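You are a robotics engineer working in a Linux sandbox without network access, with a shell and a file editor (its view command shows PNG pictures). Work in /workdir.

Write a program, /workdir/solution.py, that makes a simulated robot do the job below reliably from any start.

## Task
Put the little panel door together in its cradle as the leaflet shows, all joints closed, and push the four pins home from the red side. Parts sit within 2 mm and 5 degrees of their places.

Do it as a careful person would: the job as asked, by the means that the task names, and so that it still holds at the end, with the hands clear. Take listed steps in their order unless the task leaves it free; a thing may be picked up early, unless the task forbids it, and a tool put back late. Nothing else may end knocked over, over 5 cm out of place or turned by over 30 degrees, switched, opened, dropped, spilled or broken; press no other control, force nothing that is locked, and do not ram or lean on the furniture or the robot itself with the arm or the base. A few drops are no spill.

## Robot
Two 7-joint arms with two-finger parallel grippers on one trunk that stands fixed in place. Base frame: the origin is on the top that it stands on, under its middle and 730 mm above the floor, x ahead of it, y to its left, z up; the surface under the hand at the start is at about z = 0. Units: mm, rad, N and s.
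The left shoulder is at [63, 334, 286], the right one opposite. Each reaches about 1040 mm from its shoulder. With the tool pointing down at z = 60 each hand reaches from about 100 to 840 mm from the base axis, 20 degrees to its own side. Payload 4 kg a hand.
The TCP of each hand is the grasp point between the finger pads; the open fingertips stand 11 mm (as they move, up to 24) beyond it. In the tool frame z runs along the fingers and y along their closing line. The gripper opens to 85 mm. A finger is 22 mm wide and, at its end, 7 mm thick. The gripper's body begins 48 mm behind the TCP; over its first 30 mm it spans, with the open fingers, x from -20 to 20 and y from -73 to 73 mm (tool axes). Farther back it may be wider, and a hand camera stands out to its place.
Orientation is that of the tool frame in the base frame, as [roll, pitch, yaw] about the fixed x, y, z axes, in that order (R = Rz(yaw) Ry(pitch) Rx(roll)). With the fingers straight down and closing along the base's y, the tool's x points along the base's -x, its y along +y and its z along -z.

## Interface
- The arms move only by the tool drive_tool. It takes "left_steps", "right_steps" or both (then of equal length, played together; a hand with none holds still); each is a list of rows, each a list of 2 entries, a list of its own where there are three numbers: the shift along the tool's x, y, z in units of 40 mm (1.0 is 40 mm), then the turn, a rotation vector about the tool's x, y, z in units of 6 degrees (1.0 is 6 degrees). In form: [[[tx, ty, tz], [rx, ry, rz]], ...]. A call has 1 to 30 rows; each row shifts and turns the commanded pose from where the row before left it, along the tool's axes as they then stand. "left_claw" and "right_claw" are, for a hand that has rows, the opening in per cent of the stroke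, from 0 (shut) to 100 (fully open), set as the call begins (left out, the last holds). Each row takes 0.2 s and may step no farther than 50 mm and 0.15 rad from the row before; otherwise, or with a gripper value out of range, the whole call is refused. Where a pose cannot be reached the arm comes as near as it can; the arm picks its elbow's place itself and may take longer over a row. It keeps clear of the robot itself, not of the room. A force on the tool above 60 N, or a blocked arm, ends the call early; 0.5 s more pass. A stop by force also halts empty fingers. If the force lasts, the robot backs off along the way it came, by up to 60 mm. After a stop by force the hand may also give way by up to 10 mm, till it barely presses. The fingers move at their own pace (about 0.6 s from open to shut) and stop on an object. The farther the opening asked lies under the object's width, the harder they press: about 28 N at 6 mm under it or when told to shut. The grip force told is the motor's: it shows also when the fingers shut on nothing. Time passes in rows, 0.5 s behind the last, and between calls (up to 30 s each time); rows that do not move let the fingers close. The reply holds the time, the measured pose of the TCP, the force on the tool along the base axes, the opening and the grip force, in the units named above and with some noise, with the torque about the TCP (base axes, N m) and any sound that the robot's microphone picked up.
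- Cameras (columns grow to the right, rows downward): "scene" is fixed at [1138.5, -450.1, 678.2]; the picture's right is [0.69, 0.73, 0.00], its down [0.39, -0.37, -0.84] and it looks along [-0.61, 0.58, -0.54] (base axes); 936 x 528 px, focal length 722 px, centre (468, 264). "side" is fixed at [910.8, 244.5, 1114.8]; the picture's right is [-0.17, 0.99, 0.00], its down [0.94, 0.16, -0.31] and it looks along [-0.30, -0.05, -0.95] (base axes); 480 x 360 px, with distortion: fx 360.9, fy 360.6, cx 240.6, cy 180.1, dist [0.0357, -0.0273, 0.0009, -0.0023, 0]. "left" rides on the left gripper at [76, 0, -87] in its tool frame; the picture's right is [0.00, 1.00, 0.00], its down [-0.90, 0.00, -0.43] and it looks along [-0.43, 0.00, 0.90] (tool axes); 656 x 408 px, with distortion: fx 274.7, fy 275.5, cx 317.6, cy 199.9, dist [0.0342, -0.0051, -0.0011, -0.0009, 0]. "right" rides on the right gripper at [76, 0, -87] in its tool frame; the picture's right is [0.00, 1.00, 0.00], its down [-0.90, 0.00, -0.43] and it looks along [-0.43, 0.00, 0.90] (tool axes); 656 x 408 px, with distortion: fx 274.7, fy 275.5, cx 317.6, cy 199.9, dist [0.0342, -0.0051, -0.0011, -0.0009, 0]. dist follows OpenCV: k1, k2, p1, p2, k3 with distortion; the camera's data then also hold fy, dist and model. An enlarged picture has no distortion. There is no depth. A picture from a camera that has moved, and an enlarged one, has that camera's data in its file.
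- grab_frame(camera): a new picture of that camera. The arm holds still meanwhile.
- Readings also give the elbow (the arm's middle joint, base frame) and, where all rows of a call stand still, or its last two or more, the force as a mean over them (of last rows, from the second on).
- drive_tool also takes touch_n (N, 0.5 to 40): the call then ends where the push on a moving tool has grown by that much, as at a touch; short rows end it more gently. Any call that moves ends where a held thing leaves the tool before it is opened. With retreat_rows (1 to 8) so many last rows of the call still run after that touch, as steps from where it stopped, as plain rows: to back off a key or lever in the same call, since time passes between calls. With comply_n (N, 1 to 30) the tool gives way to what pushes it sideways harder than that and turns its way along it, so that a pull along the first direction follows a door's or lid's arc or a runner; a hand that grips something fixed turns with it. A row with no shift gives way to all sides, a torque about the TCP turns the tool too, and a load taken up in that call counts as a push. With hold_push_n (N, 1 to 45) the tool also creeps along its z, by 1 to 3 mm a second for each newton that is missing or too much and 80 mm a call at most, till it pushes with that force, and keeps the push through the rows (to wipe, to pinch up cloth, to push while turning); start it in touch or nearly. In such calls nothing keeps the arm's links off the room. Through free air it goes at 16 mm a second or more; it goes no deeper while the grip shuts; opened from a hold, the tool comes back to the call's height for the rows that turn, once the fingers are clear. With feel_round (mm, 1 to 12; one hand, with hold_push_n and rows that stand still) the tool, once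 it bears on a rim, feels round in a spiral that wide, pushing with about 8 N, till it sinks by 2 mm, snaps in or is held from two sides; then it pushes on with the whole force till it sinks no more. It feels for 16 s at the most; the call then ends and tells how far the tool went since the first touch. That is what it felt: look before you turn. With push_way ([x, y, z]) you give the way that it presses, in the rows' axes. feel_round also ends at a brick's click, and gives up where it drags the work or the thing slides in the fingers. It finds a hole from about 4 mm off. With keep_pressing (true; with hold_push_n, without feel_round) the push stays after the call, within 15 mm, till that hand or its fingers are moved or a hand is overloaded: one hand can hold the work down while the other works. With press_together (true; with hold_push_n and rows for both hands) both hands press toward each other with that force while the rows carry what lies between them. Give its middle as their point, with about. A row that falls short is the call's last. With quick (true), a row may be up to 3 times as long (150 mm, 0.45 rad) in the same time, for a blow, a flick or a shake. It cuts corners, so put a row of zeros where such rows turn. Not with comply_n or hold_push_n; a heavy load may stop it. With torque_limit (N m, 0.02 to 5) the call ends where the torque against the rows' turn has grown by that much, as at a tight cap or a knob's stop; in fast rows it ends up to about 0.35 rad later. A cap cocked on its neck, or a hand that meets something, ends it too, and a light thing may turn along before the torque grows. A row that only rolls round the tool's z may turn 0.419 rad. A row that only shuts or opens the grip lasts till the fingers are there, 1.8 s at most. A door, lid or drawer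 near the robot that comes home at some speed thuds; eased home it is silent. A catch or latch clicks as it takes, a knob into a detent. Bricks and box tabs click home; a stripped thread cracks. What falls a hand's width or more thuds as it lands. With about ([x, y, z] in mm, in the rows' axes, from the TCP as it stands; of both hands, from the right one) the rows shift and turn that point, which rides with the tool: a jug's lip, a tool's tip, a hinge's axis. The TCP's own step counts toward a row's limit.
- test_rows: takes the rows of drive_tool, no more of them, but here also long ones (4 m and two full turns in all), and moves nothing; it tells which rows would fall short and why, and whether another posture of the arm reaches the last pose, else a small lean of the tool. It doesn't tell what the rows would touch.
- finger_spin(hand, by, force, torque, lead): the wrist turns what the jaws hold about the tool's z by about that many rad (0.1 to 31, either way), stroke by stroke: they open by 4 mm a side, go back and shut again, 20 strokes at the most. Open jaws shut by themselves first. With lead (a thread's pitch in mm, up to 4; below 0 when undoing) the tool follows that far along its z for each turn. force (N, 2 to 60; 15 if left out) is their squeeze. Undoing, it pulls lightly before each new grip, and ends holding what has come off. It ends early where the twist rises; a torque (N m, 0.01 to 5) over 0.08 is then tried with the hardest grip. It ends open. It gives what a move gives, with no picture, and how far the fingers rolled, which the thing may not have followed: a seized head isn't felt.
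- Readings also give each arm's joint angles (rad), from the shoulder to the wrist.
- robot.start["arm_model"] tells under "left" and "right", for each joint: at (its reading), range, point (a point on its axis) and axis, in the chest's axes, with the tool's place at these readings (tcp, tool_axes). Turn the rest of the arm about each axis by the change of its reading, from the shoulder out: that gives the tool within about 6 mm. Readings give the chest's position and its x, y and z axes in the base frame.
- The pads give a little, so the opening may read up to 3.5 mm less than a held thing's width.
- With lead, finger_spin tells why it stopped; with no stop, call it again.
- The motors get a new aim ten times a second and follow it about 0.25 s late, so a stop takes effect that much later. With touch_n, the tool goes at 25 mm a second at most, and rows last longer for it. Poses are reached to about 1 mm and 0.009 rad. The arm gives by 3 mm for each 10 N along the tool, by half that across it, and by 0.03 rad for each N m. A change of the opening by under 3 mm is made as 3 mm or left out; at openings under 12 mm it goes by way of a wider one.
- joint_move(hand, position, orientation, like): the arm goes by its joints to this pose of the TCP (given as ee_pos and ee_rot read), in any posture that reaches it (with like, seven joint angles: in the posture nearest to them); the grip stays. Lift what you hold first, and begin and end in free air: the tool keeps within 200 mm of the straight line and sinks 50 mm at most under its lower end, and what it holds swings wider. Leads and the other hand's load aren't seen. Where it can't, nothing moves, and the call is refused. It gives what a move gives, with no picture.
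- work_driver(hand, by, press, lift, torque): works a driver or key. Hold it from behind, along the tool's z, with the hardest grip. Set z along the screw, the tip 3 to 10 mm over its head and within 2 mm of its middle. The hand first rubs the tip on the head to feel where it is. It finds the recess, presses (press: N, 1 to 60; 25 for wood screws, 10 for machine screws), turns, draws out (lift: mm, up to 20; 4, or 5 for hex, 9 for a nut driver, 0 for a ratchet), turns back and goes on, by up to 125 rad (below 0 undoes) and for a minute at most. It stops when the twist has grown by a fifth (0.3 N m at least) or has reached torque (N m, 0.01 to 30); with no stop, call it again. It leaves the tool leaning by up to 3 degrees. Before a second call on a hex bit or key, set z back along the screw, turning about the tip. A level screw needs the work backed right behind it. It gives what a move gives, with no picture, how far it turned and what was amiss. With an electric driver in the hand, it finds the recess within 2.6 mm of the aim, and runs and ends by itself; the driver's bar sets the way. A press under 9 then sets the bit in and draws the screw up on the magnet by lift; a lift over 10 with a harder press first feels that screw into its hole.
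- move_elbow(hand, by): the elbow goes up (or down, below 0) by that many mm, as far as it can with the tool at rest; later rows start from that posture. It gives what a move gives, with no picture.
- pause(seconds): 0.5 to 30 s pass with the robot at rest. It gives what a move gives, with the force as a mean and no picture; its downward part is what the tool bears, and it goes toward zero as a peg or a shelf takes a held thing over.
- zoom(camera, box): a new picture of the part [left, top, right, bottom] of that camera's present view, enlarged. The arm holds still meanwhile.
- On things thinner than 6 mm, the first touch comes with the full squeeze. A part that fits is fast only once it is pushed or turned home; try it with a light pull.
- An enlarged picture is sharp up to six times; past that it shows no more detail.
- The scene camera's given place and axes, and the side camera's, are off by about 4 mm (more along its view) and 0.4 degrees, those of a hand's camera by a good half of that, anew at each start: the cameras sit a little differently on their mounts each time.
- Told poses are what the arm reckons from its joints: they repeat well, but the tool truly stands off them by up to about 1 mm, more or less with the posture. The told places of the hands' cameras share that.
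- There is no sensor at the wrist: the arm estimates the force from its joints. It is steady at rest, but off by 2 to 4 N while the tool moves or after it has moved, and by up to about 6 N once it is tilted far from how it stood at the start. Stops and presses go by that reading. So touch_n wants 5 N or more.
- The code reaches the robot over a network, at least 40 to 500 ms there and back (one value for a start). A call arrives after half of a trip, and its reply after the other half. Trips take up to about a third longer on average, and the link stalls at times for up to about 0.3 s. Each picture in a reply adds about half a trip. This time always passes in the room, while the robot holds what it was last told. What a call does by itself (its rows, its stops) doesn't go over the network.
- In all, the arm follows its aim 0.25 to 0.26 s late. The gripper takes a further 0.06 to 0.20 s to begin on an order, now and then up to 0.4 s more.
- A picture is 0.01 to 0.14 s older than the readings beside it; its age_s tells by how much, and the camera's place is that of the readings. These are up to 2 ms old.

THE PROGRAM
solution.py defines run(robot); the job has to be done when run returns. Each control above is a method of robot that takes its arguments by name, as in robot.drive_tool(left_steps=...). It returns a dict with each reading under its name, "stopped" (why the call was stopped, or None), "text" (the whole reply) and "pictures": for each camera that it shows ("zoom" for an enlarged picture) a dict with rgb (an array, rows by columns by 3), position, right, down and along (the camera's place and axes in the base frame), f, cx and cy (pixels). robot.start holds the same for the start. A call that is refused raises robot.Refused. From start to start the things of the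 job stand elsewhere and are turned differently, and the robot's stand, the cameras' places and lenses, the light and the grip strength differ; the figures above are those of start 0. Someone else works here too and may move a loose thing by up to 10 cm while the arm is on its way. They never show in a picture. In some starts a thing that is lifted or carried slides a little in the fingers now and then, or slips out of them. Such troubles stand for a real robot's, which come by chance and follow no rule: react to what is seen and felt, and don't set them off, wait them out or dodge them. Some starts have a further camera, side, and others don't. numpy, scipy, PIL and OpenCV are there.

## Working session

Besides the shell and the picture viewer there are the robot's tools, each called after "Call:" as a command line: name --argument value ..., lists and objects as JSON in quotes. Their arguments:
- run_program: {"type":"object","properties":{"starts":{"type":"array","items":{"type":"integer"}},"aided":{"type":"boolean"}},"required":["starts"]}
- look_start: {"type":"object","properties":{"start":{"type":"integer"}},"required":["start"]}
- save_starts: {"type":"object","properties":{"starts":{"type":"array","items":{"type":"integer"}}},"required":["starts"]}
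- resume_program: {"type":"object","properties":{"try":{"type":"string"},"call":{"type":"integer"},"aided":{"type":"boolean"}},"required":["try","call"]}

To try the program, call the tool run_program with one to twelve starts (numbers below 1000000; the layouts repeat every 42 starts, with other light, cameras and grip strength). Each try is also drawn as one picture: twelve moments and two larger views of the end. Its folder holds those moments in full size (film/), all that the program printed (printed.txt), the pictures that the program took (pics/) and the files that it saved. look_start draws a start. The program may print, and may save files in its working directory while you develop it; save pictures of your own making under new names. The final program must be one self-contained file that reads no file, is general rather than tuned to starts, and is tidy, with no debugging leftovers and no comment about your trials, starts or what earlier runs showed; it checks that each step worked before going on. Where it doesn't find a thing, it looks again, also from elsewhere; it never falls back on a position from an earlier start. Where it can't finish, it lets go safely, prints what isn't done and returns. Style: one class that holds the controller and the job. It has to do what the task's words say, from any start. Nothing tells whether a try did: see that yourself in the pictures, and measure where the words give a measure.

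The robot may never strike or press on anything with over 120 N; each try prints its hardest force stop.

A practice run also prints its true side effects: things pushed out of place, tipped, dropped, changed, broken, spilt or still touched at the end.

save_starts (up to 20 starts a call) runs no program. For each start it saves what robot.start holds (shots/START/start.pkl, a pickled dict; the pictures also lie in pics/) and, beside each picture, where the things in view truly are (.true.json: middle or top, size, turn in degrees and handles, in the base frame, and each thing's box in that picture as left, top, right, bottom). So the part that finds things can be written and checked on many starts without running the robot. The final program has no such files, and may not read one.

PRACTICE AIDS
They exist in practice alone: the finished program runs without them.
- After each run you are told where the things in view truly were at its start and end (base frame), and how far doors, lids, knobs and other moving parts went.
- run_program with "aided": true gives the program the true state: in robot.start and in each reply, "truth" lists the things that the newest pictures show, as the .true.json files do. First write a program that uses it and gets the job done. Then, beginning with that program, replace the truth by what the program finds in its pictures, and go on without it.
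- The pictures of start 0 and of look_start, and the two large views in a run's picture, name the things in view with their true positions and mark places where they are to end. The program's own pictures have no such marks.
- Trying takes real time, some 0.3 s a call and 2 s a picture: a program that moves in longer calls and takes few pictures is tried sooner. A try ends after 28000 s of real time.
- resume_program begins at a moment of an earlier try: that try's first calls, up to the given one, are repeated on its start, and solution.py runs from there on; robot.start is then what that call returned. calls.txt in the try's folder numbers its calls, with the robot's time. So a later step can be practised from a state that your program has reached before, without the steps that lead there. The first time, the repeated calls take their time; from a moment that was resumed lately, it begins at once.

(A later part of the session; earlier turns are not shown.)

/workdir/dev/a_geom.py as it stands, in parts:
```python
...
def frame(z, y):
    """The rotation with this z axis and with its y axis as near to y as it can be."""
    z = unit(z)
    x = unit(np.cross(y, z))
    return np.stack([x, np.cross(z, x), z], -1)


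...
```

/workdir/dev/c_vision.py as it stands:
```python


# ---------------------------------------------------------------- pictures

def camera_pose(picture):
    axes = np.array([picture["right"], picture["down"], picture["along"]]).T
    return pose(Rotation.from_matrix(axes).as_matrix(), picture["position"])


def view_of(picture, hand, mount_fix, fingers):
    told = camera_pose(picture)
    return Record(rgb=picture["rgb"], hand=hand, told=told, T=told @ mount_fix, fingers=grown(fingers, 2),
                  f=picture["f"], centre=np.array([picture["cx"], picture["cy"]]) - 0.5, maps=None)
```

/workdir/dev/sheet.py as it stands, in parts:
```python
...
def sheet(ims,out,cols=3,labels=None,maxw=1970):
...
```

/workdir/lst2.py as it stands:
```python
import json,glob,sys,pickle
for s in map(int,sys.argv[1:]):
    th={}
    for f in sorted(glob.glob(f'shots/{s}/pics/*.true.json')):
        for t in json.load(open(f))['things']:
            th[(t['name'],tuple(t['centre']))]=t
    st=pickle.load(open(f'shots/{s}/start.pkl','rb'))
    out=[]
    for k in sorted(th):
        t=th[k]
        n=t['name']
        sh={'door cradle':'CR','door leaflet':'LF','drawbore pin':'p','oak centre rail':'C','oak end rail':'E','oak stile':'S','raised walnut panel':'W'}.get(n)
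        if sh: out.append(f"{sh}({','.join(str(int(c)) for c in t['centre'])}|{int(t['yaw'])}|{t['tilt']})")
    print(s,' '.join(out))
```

```bash
cd /workdir && cat dev/e_motion.py dev/z_collect.py; cat dev/m.py; cat dev/sheet.py
```

```text
# ---------------------------------------------------------------- the controller and the job

class DoorJob:
    SWIVELS = np.array([0, 0.25, -0.25, 0.5, -0.5, 0.8, -0.8])

    def __init__(self, robot):
        self.robot = robot
        self.reading = start = robot.start
        chest = pose(np.array(start["chest axes"]).T, start["chest position"])
        self.arms = {hand: arm_from_model(start["arm_model"][hand], chest) for hand in HANDS}
        self.lens = {hand: start["pictures"][hand] for hand in HANDS}
        self.mount = {hand: inverse(self.tool(hand)) @ camera_pose(self.lens[hand]) for hand in HANDS}
        self.mount_fix = {hand: pose() for hand in HANDS}
        self.held = {hand: None for hand in HANDS}
        self.things = []
        self.unseen = np.array([box(3000, 3000, (0, 262))])

    # ------------------------------------------------------------ readings

    def tool(self, hand):
        return pose(Rotation.from_euler("xyz", self.reading[hand + "_ee_rot"]).as_matrix(),
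                    self.reading[hand + "_ee_pos"])

    def joints(self, hand):
        return np.array(self.reading[hand + "_joint angles"])

    def opening(self, hand):
        return float(np.clip(self.reading[hand + "_opening"], 0, 85))

    def force(self, hand):
        return np.array(self.reading[hand + "_ft_force"])

    def note(self, reading):
        """Takes in a reply and moves what the hands hold along with them."""
        self.reading = reading
        for hand, hold in self.held.items():
            if hold:
                hold.part.T = self.tool(hand) @ hold.in_tool
        return reading

    # ------------------------------------------------------------ moving

    def drive(self, hand, poses, opening=None, start=None, **options):
        """Drives through the poses, one row each; tells whether all rows ran."""
        poses = [self.tool(hand) if start is None else start, *poses]
        steps = [inverse(A) @ B for A, B in zip(poses, poses[1:])]
        rows = [[list(step[:3, 3] / 40), list(turn_of(step[:3, :3]) / (6 * DEG))] for step in steps]
        if opening is not None:
            options[hand + "_claw"] = float(np.clip(opening / 0.85, 0, 100))
        for first in range(0, len(rows), 30):
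            if self.note(self.robot.drive_tool(**{hand + "_steps": rows[first:first + 30]}, **options))["stopped"]:
                return False
        return True

    def move(self, hand, T, speed=30.0, **options):
        """Moves straight to T, easing in and out, by at most speed mm a row."""
        start = self.tool(hand)
        distance, angle = apart(start, T)
        rows = int(np.ceil(1.4 * max(distance / speed, angle / (speed * 0.004), 0.5)))
        share = np.arange(1, rows + 1) / rows
        return self.drive(hand, between(start, T, share - np.sin(2 * np.pi * share) * 0.06), **options)

    def set_opening(self, hand, opening):
        self.drive(hand, [self.tool(hand)], opening)

    def obstacles(self, hand, leave_out=()):
        """The boxes that this hand has to keep clear of."""
        other = HANDS[hand == "left"]
        skip = [*leave_out, *([self.held[hand].part] if self.held[hand] else [])]
        return np.concatenate([ROOM, self.unseen, boxes_of([t for t in self.things if not among(t, skip)]),
                               grown(placed(self.tool(other), hand_boxes(self.opening(other))), 4),
                               grown(link_boxes(self.arms[other], self.joints(other)), 15)])

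    def load_boxes(self, hand):
        """The hand with what it holds, in the tool's frame."""
        hold = self.held[hand]
        return np.concatenate([hand_boxes(self.opening(hand))]
                              + ([placed(hold.in_tool, hold.part.shape.boxes)] if hold else []))

    def reach(self, hand, stations, fixed, near=None):
        """For runs of tool poses (n, stations, 4, 4), the best posture at the first and its cost."""
        arm = self.arms[hand]
        q, room = postures(arm, stations[:, :, None], self.SWIVELS)
        room = np.where(np.abs(q - q[:, :1]).max((1, 3)) < 1.3, room.min(1), -1)
        cost = np.where(room > 0.1, 6 * np.maximum(0.4 - room, 0) + 0.8 * self.SWIVELS ** 2, np.inf)
        if near is not None:
            cost += 0.25 * np.abs(q[:, 0] - near).max(-1)
        i, j = np.nonzero(np.isfinite(cost))
        if len(i):
            gap = clearance(link_boxes(arm, q[i, :, j]), fixed, 40).min(-1)
            cost[i, j] += np.where(gap > 5, (40 - gap) / 40, np.inf)
        best = cost.argmin(1)
        each = np.arange(len(best))
        return q[each, 0, best], cost[each, best]

    def route(self, hand, goal):
        """Postures to pass on a free way to the goal posture, or None."""
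        arm, fixed, load = self.arms[hand], self.obstacles(hand), self.load_boxes(hand)

        def gaps(q):
            return np.minimum(clearance(placed(forward(arm, q)[0], load), fixed),
                              clearance(link_boxes(arm, q), fixed))

        def free(a, b):
            q = np.linspace(a, b, 3 + int(np.abs(b - a) @ (45, 45, 35, 35, 25, 25, 8)))
            gap, T = gaps(q), forward(arm, q)[0]
            way = np.r_[0, np.cumsum(np.linalg.norm(np.diff(apply(T, 100 * np.eye(3)), axis=0), axis=-1).max(-1))]
            wanted = np.minimum(gap[0] + 0.05 * way, gap[-1] + 0.05 * (way[-1] - way)) - 2
            return (gap >= np.minimum(wanted, 18)).all()

        def raised(q):
            T = forward(arm, q)[0]
            options = [track(arm, q, shifted(T, rise * Z)) for rise in (70, 160)]
            options += [q - (0, lift, 0, 0, 0, 0, 0) for lift in (0.25, 0.55)]
            options += [np.r_[q[0], 0.1, 0, 1.3, 0, 1.6, q[6]]]
            return [o for o in options if (np.abs(o - q)[:6] < 2.5).all() and (o > arm.limits[:, 0] + 0.05).all()
                    and (o < arm.limits[:, 1] - 0.05).all() and gaps(o) > 18]

        start = self.joints(hand)
        if free(start, goal):
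            return [goal]
        firsts = [[]] + [[q] for q in raised(start) if free(start, q)]
        lasts = [[]] + [[q] for q in raised(goal) if free(q, goal)]
        ways = sorted(((a, b) for a, b in product(firsts, lasts) if a or b),
                      key=lambda w: (np.abs(np.diff([start, *w[0], *w[1], goal], axis=0)).max(1) + 0.3).sum())
        return next((a + b + [goal] for a, b in ways if free((a or [start])[0], (b or [goal])[0])), None)

    def swing(self, hand, goal):
        """Turns the joints to the goal posture, in legs that each keep near a straight line."""
        arm, start = self.arms[hand], self.joints(hand)
        T = forward(arm, np.linspace(start, goal, 15))[0]
        way = T[:, :3, 3]
        if (np.linalg.norm(way - np.linspace(way[0], way[-1], 15), axis=1).max() > 130
                or way[:, 2].min() < way[[0, -1], 2].min() - 35):
            return self.swing(hand, (start + goal) / 2) and self.swing(hand, goal)
        try:
            self.note(self.robot.joint_move(hand=hand, position=list(way[-1]), like=list(goal),
                                            orientation=list(Rotation.from_matrix(T[-1, :3, :3]).as_euler("xyz"))))
        except self.robot.Refused:
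            return False
        return not self.reading["stopped"]

    def travel(self, hand, T, q):
        """Brings the tool to T in about the posture q; tells whether it got there."""
        way = self.route(hand, track(self.arms[hand], q, T))
        return way is not None and all(self.swing(hand, goal) for goal in way)

    def travel_to_any(self, hand, poses, penalty=0.0):
        """Travels to whichever of the poses is free and easiest to reach."""
        fixed = self.obstacles(hand)
        q, cost = self.reach(hand, poses[:, None], fixed, self.joints(hand))
        cost += penalty + np.where(clearance(placed(poses, self.load_boxes(hand)), fixed) > 20, 0, np.inf)
        return any(self.travel(hand, poses[i], q[i]) for i in np.argsort(cost)[:4] if np.isfinite(cost[i]))

    def park(self, hand):
        side = 1 if hand == "left" else -1
        poses = pose(pointing_down(np.arange(12) * 30 * DEG), (300, side * 640, 400))
        return self.tool(hand)[1, 3] * side > 600 and self.tool(hand)[2, 3] > 380 or self.travel_to_any(hand, poses)

    # ------------------------------------------------------------ looking

    def shoot(self, hand, centre=None, radius=None):
        """A picture from the hand's camera, enlarged round the ball that is given."""
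        lens = self.lens[hand]
        size = np.array(lens["rgb"].shape[1::-1], float)
        half, middle = size / 2, size / 2
        if centre is not None:
            p = apply(inverse(self.tool(hand) @ self.mount[hand]), centre)
            depth = max(p[2], 30)
            half = half * np.clip(lens["f"] * radius / depth / half[1], 1 / 6, 1)
            middle = np.clip(lens["f"] * p[:2] / depth + (lens["cx"], lens["cy"]), half, size - half)
        picture = self.robot.zoom(camera=hand, box=list(np.r_[middle - half, middle + half]))["pictures"]["zoom"]
        return view_of(picture, hand, self.mount_fix[hand], placed(self.tool(hand), finger_boxes(self.opening(hand))))

    def look(self, hand, centre, radius, distance, toward=Z):
        """Takes the camera to about that distance from centre, that way, for a picture; None if it can't."""
        poses, penalty = [], []
        for lean, scale in product((1, 0.6), (1, 0.85, 1.2)):
            way = unit(Z + lean * (unit(toward) - Z))
            eye = centre + way * distance * scale
            for pitch, side in ((12, 0), (0, 0), (25, 0), (12, 18), (12, -18)):
                yaw = np.arange(18) * 20 * DEG
                R = frame(-way, pointing_down(yaw)[..., 1]) @ turn((side * DEG, pitch * DEG, 0))
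                poses.append(pose(R, eye - R @ self.mount[hand][:3, 3]))
                penalty.append(np.full(18, 3 * (1 - lean) + 3 * abs(scale - 1) + 0.02 * (abs(pitch - 12) + abs(side))))
        if self.travel_to_any(hand, np.concatenate(poses), np.concatenate(penalty)):
            return self.shoot(hand, centre, radius)
        return None

import pickle,time
def run(robot):
    j=DoorJob(robot); t0=time.time(); log={'wide':[], 'cal':[], 'rail':[], 'stile':[],'truth':{}}
    def tr(r):
        for t in r.get('truth') or []: log['truth'][t['name'],tuple(t['centre'])]=t
    tr(robot.start); oz=robot.zoom
    def zoom(**k):
        r=oz(**k); tr(r); return r
    robot.zoom=zoom
    for h in HANDS: j.move(h,shifted(j.tool(h),Z*max(0,340-j.tool(h)[2,3])))
    j.park('right')
    for p in ((430,470,400),(560,260,400),(400,130,400)):
        yaw=np.arange(-2,3)*15*DEG
        if j.travel_to_any('left',pose(pointing_down(yaw),p),abs(yaw)): log['wide'].append(j.shoot('left'))
        else: print('no wide',p)
    print('wide',j.reading['time'])
    def get(n): return [t for t in log['truth'].values() if t['name']==n][0]
    def add(n,k):
        t=get(n); j.things.append(thing(k,pose(turn(Z*t['yaw']*DEG),t['centre'][:2]+[0]))); return j.things[-1]
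    add('door leaflet','leaflet'); c=add('door cradle','cradle'); b=add('rail and panel board','rail board')
    j.unseen=np.array([box(3000,3000,(0,170))])
    def cal(h,c):
        arm=j.arms[h]; P=pose(pointing_down(np.arange(12)*30*DEG),c*[1,1,0]+Z*250)
        q=postures(arm,P,0)[0]
        for want in np.array([2.3,0.2,-1.9])*np.sign(j.joints(h)[6]):
            if j.travel_to_any(h,P,3*abs(q[:,6]-want)): log['cal'].append(j.shoot(h,c,170))
            else: print('no cal')
    def survey(h,c,key):
        c=c+Z*15
        for k,az in enumerate((0,60,120,180,240,300)):
            w=turn(Z*az*DEG)@np.array([np.sin(22*DEG),0,np.cos(22*DEG)])
            v=j.look(h,c,290,450,w)
            if v: log[key].append(v)
            else: print('no view',key,az)
        print(key,j.reading['time'])
    cal('left',c.T[:3,3]+Z*40)
    survey('left',b.T[:3,3],'rail')
    j.park('left')
    for p in ((430,-130,400),(520,-260,400)):
        yaw=np.arange(-2,3)*15*DEG
        if j.travel_to_any('right',pose(pointing_down(yaw),p),abs(yaw)): log['wide'].append(j.shoot('right'))
        else: print('no wide',p)
    s=add('stile and pin board','stile board')
    cal('right',s.T[:3,3]+Z*20)
    survey('right',s.T[:3,3],'stile')
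    log['mount']=j.mount
    pickle.dump(log,open('log.pkl','wb')); print(time.time()-t0,time.process_time())
import pickle,sys
exec(open('/workdir/dev/a_geom.py').read())
sys.path.insert(0,'/workdir/dev'); from sheet import sheet
np.set_printoptions(precision=2,suppress=True,linewidth=170)
def block(x,y,z):
    s=lambda v:(-v,v) if np.isscalar(v) else v
    return np.array(list(product(s(x),s(y),s(z))),float)
def both(pts,axis):
    m=np.ones(3); m[axis]=-1
    return [pts,pts*m]
def ring(c,r,n,k=12):
    u=np.roll(n,1); v=np.cross(n,u); a=np.arange(k)*2*np.pi/k
    return np.array(c)+r*(np.cos(a)[:,None]*u+np.sin(a)[:,None]*v),np.array(n,float)
def cradle(d):
    P=[block(d['L'],d['W'],(0,40))]
    P.append(np.r_[block(d['fl'],(d['fi'],d['fo']),(40,d['bh']-d['cz'])),block(d['fl'],(d['fi']+d['cy'],d['fo']),(d['bh'],)*2)])
    P.append(np.r_[block(d['fl'],(-d['fo'],-d['fi']),(40,d['fh']-d['cz'])),block(d['fl'],(-d['fo'],-d['fi']-d['cy']),(d['fh'],)*2)])
    P+=both(np.r_[block((d['si'],d['so']),d['sw'],(40,d['sh']-d['cz'])),block((d['si']+d['cy'],d['so']),d['sw'],(d['sh'],)*2)],0)
    return P,[(np.array([[-d['rl'],-d['r0'],40],[d['rl'],-d['r0'],40],[d['rl'],-d['r1'],40],[-d['rl'],-d['r1'],40]]),Z)]
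def stile(d):
    P=[block(135,9,(-18,18-d['md']))]+both(block(135,(d['g'],9),(18-d['md'],18)),1)+both(block((d['e'],135),d['g'],(18-d['md'],18)),0)+both(block((d['m'],d['m2']),d['g'],(18-d['md'],18-d['gd'])),0)
    return P,[ring([sx*d['hx'],sy*9,d['hz']],d['hr'],sy*Y) for sx in(-1,1) for sy in(-1,1)]
def rail(d,gs=(1,),holes=True):
    x0=-18+d['gd']*(-1 in gs); x1=18-d['gd']*(1 in gs)
    P=both(block(18,(d['g'],9),d['b']),1)+[block((x0,x1),d['g'],d['b'])]
    P+=both(np.r_[block(d['tw'],d['tt'],(d['b'],83-d['cl'])),block(d['tw']-d['cx'],d['tt']-d['cy'],(83,83))],2)
    return P,[ring([0,sy*d['tt'],sz*d['hz']],d['hr'],sy*Y) for sz in(-1,1) for sy in(-1,1)] if holes else []
def panel(d):
    P=[np.r_[block(d['w'],d['t'],d['h']-d['cl']),block(d['w']-d['cx'],d['t']-d['cy'],d['h'])],np.r_[block(d['w']-d['i'],d['t'],d['h']-d['i']),block(d['w']-d['j'],d['T'],d['h']-d['j'])]]
    return P,[]
def rboard(d):
    P=[block(125,155,(0,9)),block(d['rl'],(d['r0'],d['r1']),(9,d['rh']))]
    for c in([d['ax'],d['ay'],0],[d['bx'],d['by'],0]):
        P+=[block(d['sl'],d['sw'],(9,d['s0']))+c]
        for q in both(block((d['sm'],d['sl']),d['g'],(d['s0'],d['sh'])),0)+[r for q in both(block((d['si'],d['sl']),(d['g'],d['sw']),(d['s0'],d['sh'])),0) for r in both(q,1)]: P.append(q+c)
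    return P,[(np.array([[x-d['hl'],d['hy']-d['hw'],d['rh']],[x+d['hl'],d['hy']-d['hw'],d['rh']],[x+d['hl'],d['hy']+d['hw'],d['rh']],[x-d['hl'],d['hy']+d['hw'],d['rh']]]),Z) for x in(-d['hx'],0,d['hx'])]
def sboard(d):
    return [block(125,155,(0,9)),block((d['r0'],d['r1']),d['rl'],(9,d['rh']))],[ring([d['hx'],y*d['hy'],d['rh']],d['hr'],Z) for y in(-1.5,-.5,.5,1.5)]
def build(fn,d):
    P,M=fn(d); off=np.cumsum([0]+[len(p) for p in P]+[len(m[0]) for m in M])
    planes=[];E=[]
    for k,p in enumerate(P):
        h=ConvexHull(p); eq=np.unique(np.round(h.equations,6)+0,axis=0); planes.append(eq)
        on=abs(p@eq[:,:3].T+eq[:,3])<1e-3
        for a,b in combinations(range(len(eq)),2):
            i=np.nonzero(on[:,a]&on[:,b])[0]
            if len(i)<2: continue
            t=p[i]@np.cross(eq[a,:3],eq[b,:3])
            if np.ptp(t)>1e-3: E.append((off[k]+i[t.argmin()],off[k]+i[t.argmax()],eq[a,:3],eq[b,:3],0))
    for k,(m,n) in enumerate(M):
        o=off[len(P)+k]; E+=[(o+i,o+(i+1)%len(m),n,n,1) for i in range(len(m))]
    V=np.concatenate(P+[m[0] for m in M]); K=max(map(len,planes))
    PL=np.array([np.r_[e,np.tile([0,0,0,-1.],(K-len(e),1))] for e in planes])
    ins=lambda q:((np.einsum('nc,skc->nsk',q,PL[...,:3])+PL[...,3]).max(-1)<1e-4).any(-1)
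    S=[]
    for i,j,n1,n2,mark in E:
        l=np.linalg.norm(V[j]-V[i]); n=max(1,int(round(l/np.clip(l/8,2,6)))); t=(np.arange(n)+.5)/n; p=V[i]+t[:,None]*(V[j]-V[i])
        keep=np.ones(n,bool)
        if not mark:
            e=np.linalg.pinv(np.array([n1,n2])).T*.1
            cnt=sum(ins(p+a*e[0]+b*e[1]).astype(int) for a in(-1,1) for b in(-1,1)); keep=(cnt==1)|(cnt==3)
        S+=[(i,j,tt) for tt in t[keep]]
    S=np.array(S); return Record(i=S[:,0].astype(int),j=S[:,1].astype(int),t=S[:,2],PL=PL,fn=fn)
def pts(m,d):
    P,M=m.fn(d); V=np.concatenate(P+[x[0] for x in M]); return V[m.i]+m.t[:,None]*(V[m.j]-V[m.i]),unit(V[m.j]-V[m.i])
def hidden(PL,p,c):
    dirs=unit(c-p); o=np.einsum('nc,skc->nsk',p,PL[...,:3])+PL[...,3]+.05; s=np.einsum('nc,skc->nsk',dirs,PL[...,:3])
    with np.errstate(all='ignore'): t=-o/s
    lo=np.where(s<0,t,-1e9).max(-1); hi=np.where(s>0,t,np.where((s==0)&(o>0),-1e9,1e9)).min(-1)
    return (hi>np.maximum(lo,0)+.1).any(-1)
def camT(pic,c): return pose(np.array([pic['right'],pic['down'],pic['along']]).T,pic['position'])@pose(turn(c[3:]),c[:3])
def proj(pic,c,p):
    q=apply(inverse(camT(pic,c)),p); return q[:,:2]/q[:,2:]*pic['f']+[pic['cx']+OFF,pic['cy']+OFF]
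OFF=-.5
def peaks(pic,uv,tg,R):
    n=tg[:,::-1]*[-1,1]; s=np.arange(-R-1,R+1.01,.5); img=pic['rgb'].astype(np.float32)
    pr=0
    for k in(-3,-1.5,0,1.5,3):
        g=(uv[:,None]+n[:,None]*s[None,:,None]+tg[:,None]*k).astype(np.float32); pr=pr+cv2.remap(img,g[...,0],g[...,1],cv2.INTER_LINEAR,borderMode=cv2.BORDER_REPLICATE)/5
    g=np.linalg.norm(pr[:,4:]-pr[:,:-4],axis=-1)/(pr[:,2:-2].mean(-1)+30); s=s[2:-2]
    pk=np.zeros_like(g,bool); pk[:,1:-1]=(g[:,1:-1]>g[:,:-2])&(g[:,1:-1]>=g[:,2:])
    sc=pk*g/(g+.1)*np.exp(-(s/R)**2*1.5); i=np.clip(sc.argmax(1),1,len(s)-2); r=np.arange(len(g))
    a,b,c=g[r,i-1],g[r,i],g[r,i+1]
    return n,s[i]+.25*(a-c)/np.minimum(a-2*b+c,-1e-6)*pk[r,i],b*pk[r,i]
def solve(L,objs,cams,free,sched=(12,8,5,4,3,2.5,2.5),draw=None,fixcam=False):
    # objs: list of [fn,dims,T,view idx]; free: {fn:[keys]}
    keys=[(f,k) for f in free for k in free[f]]; no=len(objs); hs=list(cams)
    d0={(o[0],k):o[1][k] for o in objs for k in o[1]}
    for R in sched:
        N=6*no+6*len(hs)+len(keys); H=np.zeros((N,N)); g=np.zeros(N); res=[]; ov={}
        for oi,(fn,d,T,idx) in enumerate(objs):
            m=build(fn,d); p,t=pts(m,d); dp={k:(pts(m,{**d,k:d[k]+.01})[0]-p)/.01 for f,k in keys if f is fn}
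            for vi in idx:
                pic=L[vi]; c=cams[pic['hand']]; C=camT(pic,c); w=apply(T,p); uv=proj(pic,c,w)
                ok=~hidden(m.PL,p,apply(inverse(T),C[:3,3]))&(uv>8).all(1)&(uv<[648,404]).all(1)
                if ok.sum()<3: continue
                w,uv=w[ok],uv[ok]; tg=unit(proj(pic,c,w+t[ok]@T[:3,:3].T*.1)-uv)
                n,r,st=peaks(pic,uv,tg,R)
                G=np.stack([((proj(pic,c,w+e*.01)-uv)*n).sum(1)/.01 for e in np.eye(3)],1)
                J=np.zeros((len(w),N)); J[:,6*oi:6*oi+6]=np.c_[G,np.cross(w-T[:3,3],G)]
                o=6*no+6*hs.index(pic['hand']); J[:,o:o+6]=-np.c_[G@C[:3,:3],np.cross(w-C[:3,3],G)@C[:3,:3]]
                for ki,(f,k) in enumerate(keys):
                    if f is fn: J[:,6*no+6*len(hs)+ki]=(G*(dp[k][ok]@T[:3,:3].T)).sum(1)
                wt=(st>.05)*st/(st+.1)/(1+(r/(R/3))**2)
                H+=J.T@(J*wt[:,None]); g+=J.T@(wt*r); res.append((vi,round(float(np.median(abs(r[st>.08])/np.linalg.norm(G,axis=1)[st>.08])),2)))
                im=ov.setdefault(vi,pic['rgb'].copy())
                for u in uv: cv2.circle(im,tuple(np.round(u*8).astype(int)),6,(0,255,255),-1,cv2.LINE_AA,3)
        pr=np.r_[np.tile([.01]*3+[10]*3,no),np.tile(np.array([1/4]*3+[1/.004**2]*3)*(1e8 if fixcam else 5),len(hs)),np.ones(len(keys))*.5]
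        x=np.r_[np.zeros(6*no),np.zeros(6*len(hs)) if fixcam else np.concatenate([cams[h] for h in hs]),np.zeros(len(keys))]
        s=np.linalg.solve(H+np.diag(pr),g-pr*x)
        for oi,o in enumerate(objs): o[2]=pose(turn(s[6*oi+3:6*oi+6])@o[2][:3,:3],o[2][:3,3]+s[6*oi:6*oi+3])
        for k,h in enumerate(hs): cams[h]=cams[h]+s[6*no+6*k:6*no+6*k+6]
        for ki,(f,k) in enumerate(keys): next(o for o in objs if o[0] is f)[1][k]+=s[6*no+6*len(hs)+ki]
    print('res mm',res)
    for o in objs: print(o[0].__name__,o[2][:3,3],Rotation.from_matrix(o[2][:3,:3]).as_euler('xyz',degrees=True),{k:round(float(v),2) for k,v in o[1].items()})
    for h in hs: print(h,cams[h][:3],cams[h][3:]/DEG)
    if draw: sheet([ov[i] for i in draw],'/workdir/pics/a.png',3,draw)
def up(c,yaw): return pose(turn([0,0,yaw*DEG]),c)
def flat(c,yaw): return pose(turn([0,0,yaw*DEG])@turn([np.pi/2,0,0]),c)
import sys,pickle
from PIL import Image, ImageDraw
def sheet(ims,out,cols=3,labels=None,maxw=1970):
    ims=[Image.fromarray(i) if not isinstance(i,Image.Image) else i for i in ims]
    w,h=ims[0].size; sc=min(1,maxw/(w*cols)); w,h=int(w*sc),int(h*sc)
    W=Image.new('RGB',(w*cols,h*((len(ims)+cols-1)//cols)))
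    for i,im in enumerate(ims):
        im=im.resize((w,h),Image.LANCZOS) if im.size!=(w,h) else im.copy()
        ImageDraw.Draw(im).text((3,3),str(labels[i] if labels else i),fill=(0,255,255))
        W.paste(im,((i%cols)*w,(i//cols)*h))
    W.save(out)
if __name__=='__main__':
    L=pickle.load(open(sys.argv[1],'rb')); idx=list(map(int,sys.argv[2:])) or range(len(L))
    sheet([L[i]['rgb'] for i in idx],'/workdir/pics/a.png',3,[f"{i} {L[i].get('tag')}" for i in idx])
    print([(i,p.get('tag')) for i,p in enumerate(L)])
```

View /workdir/start0/pics/000_scene.png

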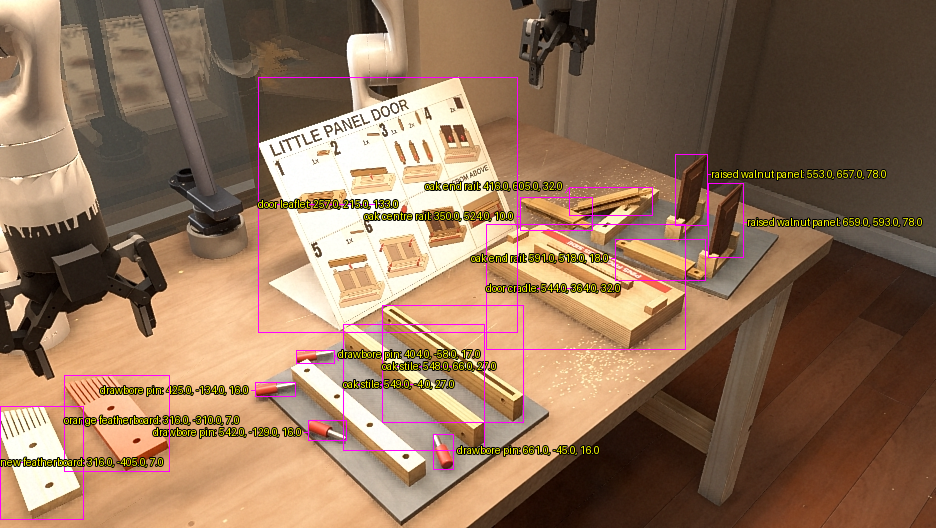

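```bash
cd /workdir && sed -i 's/return np.stack(\[x, np.cross(z, x), z\], -1)/return np.stack(np.broadcast_arrays(x, np.cross(z, x), z), -1)/' dev/a_geom.py && cat dev/a_geom.py dev/b_shapes.py dev/c_vision.py dev/e_motion.py dev/z_collect.py > solution.py && python3 lst2.py 3 6 && cat runs/007_start2/calls.txt | cut -c1-150 | head -30
```

```text
3 CR(510,180,32|90|0) LF(261,194,133|91|0) p(466,-260,17|93|90) p(545,-105,16|-76|90) p(613,-189,17|76|90) p(652,-178,16|-9|90) C(486,605,18|29|83) E(369,528,14|-5|90) E(402,383,18|167|90) S(536,-76,27|-178|0) S(539,-146,27|-178|180) W(551,519,78|91|0) W(648,441,78|91|0)
6 CR(600,197,32|2|0) LF(253,213,133|91|0) p(413,-176,16|-68|90) p(490,-201,16|-174|90) p(571,-132,16|-103|90) p(608,-191,16|-97|90) C(556,660,91|-80|12) E(493,646,18|-164|90) E(596,520,18|179|90) S(557,-73,27|174|180) S(564,-3,27|174|0) W(536,645,78|100|1) W(644,582,78|100|0)
1 1.2 s drive_tool
2 2.1 s drive_tool
3 5.1 s joint_move
4 9.1 s joint_move
5 9.2 s zoom
6 13.3 s joint_move
7 13.5 s zoom
8 15.6 s joint_move
9 15.8 s zoom
10 17.7 s joint_move
11 17.9 s zoom
12 24.8 s joint_move
13 25.0 s zoom
14 31.9 s joint_move
15 32.0 s zoom
```

Call:
run_program --starts '[2,9,3,19]' --aided true

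```text
start 2: the program ran to its end; ended at 115 s after 53 calls; force stops 0; side effects: none; picture: runs/008_start2/film.png
truly, at the start (base frame, mm): door cradle middle [454.0, 11.0, 32.0], turned -72.0 degrees; oak stile middle [312.0, -151.0, 27.0], turned 131.0 degrees; oak stile middle [259.0, -197.0, 27.0], turned 131.0 degrees; drawbore pin middle [192.0, -221.0, 16.0], turned 40.0 degrees; drawbore pin middle [164.0, -164.0, 16.0], turned 43.0 degrees; drawbore pin middle [161.0, -290.0, 16.0], turned -141.0 degrees; drawbore pin middle [333.0, -120.0, 16.0], turned -128.0 degrees; oak end rail middle [466.0, 345.0, 10.0], turned 28.0 degrees; oak centre rail middle [767.0, 304.0, 18.0], turned 28.0 degrees; oak end rail middle [623.0, 191.0, 18.0], turned -94.0 degrees; raised walnut panel middle [708.0, 140.0, 78.0], turned 49.0 degrees; raised walnut panel middle [690.0, 263.0, 78.0], turned 49.0 degrees; door leaflet middle [236.0, 230.0, 133.0], turned 43.0 degrees; rail and panel board middle [659.0, 236.0, 25.0], turned 49.0 degrees; stile and pin board middle [247.0, -206.0, 18.0], turned 41.0 degrees
truly, at the end (base frame, mm): door cradle middle [454.0, 11.0, 32.0], turned -72.0 degrees; oak stile middle [312.0, -151.0, 27.0], turned 131.0 degrees; oak stile middle [259.0, -197.0, 27.0], turned 131.0 degrees; drawbore pin middle [192.0, -221.0, 16.0], turned 40.0 degrees; drawbore pin middle [164.0, -164.0, 16.0], turned 43.0 degrees; drawbore pin middle [161.0, -290.0, 16.0], turned -141.0 degrees; drawbore pin middle [333.0, -120.0, 16.0], turned -128.0 degrees; oak end rail middle [466.0, 345.0, 10.0], turned 28.0 degrees; oak centre rail middle [767.0, 304.0, 18.0], turned 28.0 degrees; oak end rail middle [623.0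, 191.0, 18.0], turned -94.0 degrees; raised walnut panel middle [708.0, 140.0, 78.0], turned 49.0 degrees; raised walnut panel middle [690.0, 263.0, 78.0], turned 49.0 degrees; stile and pin board middle [247.0, -206.0, 18.0], turned 41.0 degrees
wide 15.8
rail 51.7
stile 114.8
116.16403889656067 1.895302218

start 9: the program ran to its end; ended at 115 s after 50 calls; force stops 0; side effects: none; picture: runs/008_start9/film.png
truly, at the start (base frame, mm): door cradle middle [536.0, 144.0, 32.0], turned 2.0 degrees; oak stile middle [550.0, -40.0, 27.0], turned 180.0 degrees; oak stile middle [550.0, -110.0, 27.0], turned 180.0 degrees; drawbore pin middle [385.0, -228.0, 26.0], turned 156.0 degrees; drawbore pin middle [450.0, -76.0, 16.0], turned 60.0 degrees; drawbore pin middle [414.0, -264.0, 11.0], turned -145.0 degrees; drawbore pin middle [550.0, 9.0, 26.0], turned 9.0 degrees; oak end rail middle [555.0, 555.0, 18.0], turned -53.0 degrees; oak centre rail middle [694.0, 413.0, 90.0], turned 99.0 degrees; oak end rail middle [630.0, 361.0, 18.0], turned -158.0 degrees; raised walnut panel middle [672.0, 402.0, 78.0], turned 97.0 degrees; raised walnut panel middle [569.0, 470.0, 78.0], turned 97.0 degrees; door leaflet middle [271.0, 215.0, 133.0], turned 90.0 degrees; stile and pin board middle [550.0, -125.0, 18.0], turned 90.0 degrees; rail and panel board middle [569.0, 430.0, 25.0], turned 97.0 degrees
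truly, at the end (base frame, mm): door cradle middle [536.0, 144.0, 32.0], turned 2.0 degrees; oak stile middle [550.0, -40.0, 27.0], turned 180.0 degrees; oak stile middle [550.0, -110.0, 27.0], turned 180.0 degrees; drawbore pin middle [385.0, -228.0, 26.0], turned 156.0 degrees; drawbore pin middle [450.0, -76.0, 16.0], turned 60.0 degrees; drawbore pin middle [414.0, -264.0, 11.0], turned -145.0 degrees; drawbore pin middle [550.0, 9.0, 26.0], turned 9.0 degrees; oak end rail middle [555.0, 555.0, 18.0], turned -53.0 degrees; oak centre rail middle [694.0, 413.0, 90.0], turned 99.0 degrees; oak end rail middle [630.0, 361.0, 18.0], turned -158.0 degrees; raised walnut panel middle [672.0, 402.0, 78.0], turned 97.0 degrees; raised walnut panel middle [569.0, 470.0, 78.0], turned 97.0 degrees; stile and pin board middle [550.0, -125.0, 18.0], turned 90.0 degrees; orange featherboard middle [316.0, -410.0, 7.0], turned -179.0 degrees
wide 38.2
rail 71.8
stile 114.6
113.40665531158447 1.626759392

start 3: the program ran to its end; ended at 89 s after 50 calls; force stops 0; side effects: none; picture: runs/008_start3/film.png
truly, at the start (base frame, mm): door cradle middle [510.0, 180.0, 32.0], turned 90.0 degrees; oak stile middle [536.0, -76.0, 27.0], turned -178.0 degrees; oak stile middle [539.0, -146.0, 27.0], turned -178.0 degrees; drawbore pin middle [545.0, -105.0, 16.0], turned -76.0 degrees; drawbore pin middle [613.0, -189.0, 17.0], turned 76.0 degrees; drawbore pin middle [652.0, -178.0, 16.0], turned -9.0 degrees; drawbore pin middle [466.0, -260.0, 17.0], turned 93.0 degrees; oak end rail middle [402.0, 383.0, 18.0], turned 167.0 degrees; oak centre rail middle [486.0, 605.0, 18.0], turned 29.0 degrees; oak end rail middle [369.0, 528.0, 14.0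], turned -5.0 degrees; raised walnut panel middle [648.0, 441.0, 78.0], turned 91.0 degrees; raised walnut panel middle [551.0, 519.0, 78.0], turned 91.0 degrees; door leaflet middle [261.0, 194.0, 133.0], turned 91.0 degrees; rail and panel board middle [547.0, 479.0, 25.0], turned 91.0 degrees; stile and pin board middle [539.0, -161.0, 18.0], turned 92.0 degrees
truly, at the end (base frame, mm): door cradle middle [510.0, 180.0, 32.0], turned 90.0 degrees; oak stile middle [536.0, -76.0, 27.0], turned -178.0 degrees; oak stile middle [539.0, -146.0, 27.0], turned -178.0 degrees; drawbore pin middle [545.0, -105.0, 16.0], turned -76.0 degrees; drawbore pin middle [613.0, -189.0, 17.0], turned 76.0 degrees; drawbore pin middle [652.0, -178.0, 16.0], turned -9.0 degrees; drawbore pin middle [466.0, -260.0, 17.0], turned 93.0 degrees; oak end rail middle [402.0, 383.0, 18.0], turned 167.0 degrees; oak centre rail middle [486.0, 605.0, 18.0], turned 29.0 degrees; oak end rail middle [369.0, 528.0, 14.0], turned -5.0 degrees; raised walnut panel middle [648.0, 441.0, 78.0], turned 91.0 degrees; raised walnut panel middle [551.0, 519.0, 78.0], turned 91.0 degrees; stile and pin board middle [539.0, -161.0, 18.0], turned 92.0 degrees; orange featherboard middle [316.0, -410.0, 7.0], turned -179.0 degrees
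wide 12.7
rail 45.3
stile 88.7
94.5027368068695 1.614426973

start 19: the program ran to its end; ended at 117 s after 50 calls; force stops 0; side effects: none; picture: runs/008_start19/film.png
truly, at the start (base frame, mm): door cradle middle [510.0, 180.0, 32.0], turned 90.0 degrees; oak stile middle [427.0, -89.0, 27.0], turned 180.0 degrees; oak stile middle [538.0, -127.0, 27.0], turned -176.0 degrees; drawbore pin middle [426.0, -26.0, 16.0], turned -41.0 degrees; drawbore pin middle [691.0, -227.0, 17.0], turned -15.0 degrees; drawbore pin middle [452.0, -175.0, 16.0], turned -106.0 degrees; drawbore pin middle [508.0, -179.0, 16.0], turned -135.0 degrees; oak end rail middle [585.0, 360.0, 14.0], turned 60.0 degrees; oak centre rail middle [566.0, 463.0, 27.0], turned 69.0 degrees; oak end rail middle [392.0, 501.0, 18.0], turned -160.0 degrees; raised walnut panel middle [648.0, 484.0, 78.0], turned 96.0 degrees; raised walnut panel middle [546.0, 554.0, 78.0], turned 96.0 degrees; stile and pin board middle [539.0, -142.0, 18.0], turned 94.0 degrees; orange featherboard middle [316.0, -410.0, 7.0], turned -179.0 degrees; new featherboard middle [316.0, -505.0, 7.0], turned 176.0 degrees; door leaflet middle [253.0, 174.0, 133.0], turned 93.0 degrees
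truly, at the end (base frame, mm): door cradle middle [510.0, 180.0, 32.0], turned 90.0 degrees; oak stile middle [427.0, -89.0, 27.0], turned 180.0 degrees; oak stile middle [538.0, -127.0, 27.0], turned -176.0 degrees; drawbore pin middle [426.0, -26.0, 16.0], turned -41.0 degrees; drawbore pin middle [691.0, -227.0, 17.0], turned -15.0 degrees; drawbore pin middle [452.0, -175.0, 16.0], turned -106.0 degrees; drawbore pin middle [508.0, -179.0, 16.0], turned -135.0 degrees; oak end rail middle [585.0, 360.0, 14.0], turned 60.0 degrees; oak centre rail middle [566.0, 463.0, 27.0], turned 69.0 degrees; oak end rail middle [392.0, 501.0, 18.0], turned -160.0 degrees; raised walnut panel middle [648.0, 484.0, 78.0], turned 96.0 degrees; raised walnut panel middle [546.0, 554.0, 78.0], turned 96.0 degrees; stile and pin board middle [539.0, -142.0, 18.0], turned 94.0 degrees; orange featherboard middle [316.0, -410.0, 7.0], turned -179.0 degrees
wide 38.9
rail 72.3
stile 116.8
117.94885492324829 1.672759872
```

```bash
cd /workdir && cat > dev/ld.py <<'EOF'
import pickle,sys,glob,time
exec(''.join(open('/workdir/dev/'+f).read() for f in ('a_geom.py','b_shapes.py','c_vision.py')))
sys.path.insert(0,'/workdir/dev'); from sheet import sheet
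np.set_printoptions(precision=2,suppress=True,linewidth=170)
def load(s): return pickle.load(open(sorted(glob.glob(f'/workdir/runs/0[01]?_start{s}/log.pkl'))[-1],'rb'))
EOF
cat > dev/v1.py <<'EOF'
exec(open('/workdir/dev/ld.py').read())
L=load(int(sys.argv[1])); vs=sum((L[k] for k in sys.argv[2:]),[])
sheet([v.rgb for v in vs],'/workdir/pics/a.png',3)
EOF
python3 dev/v1.py 9 wide cal rail
```

```text
(no output)
```

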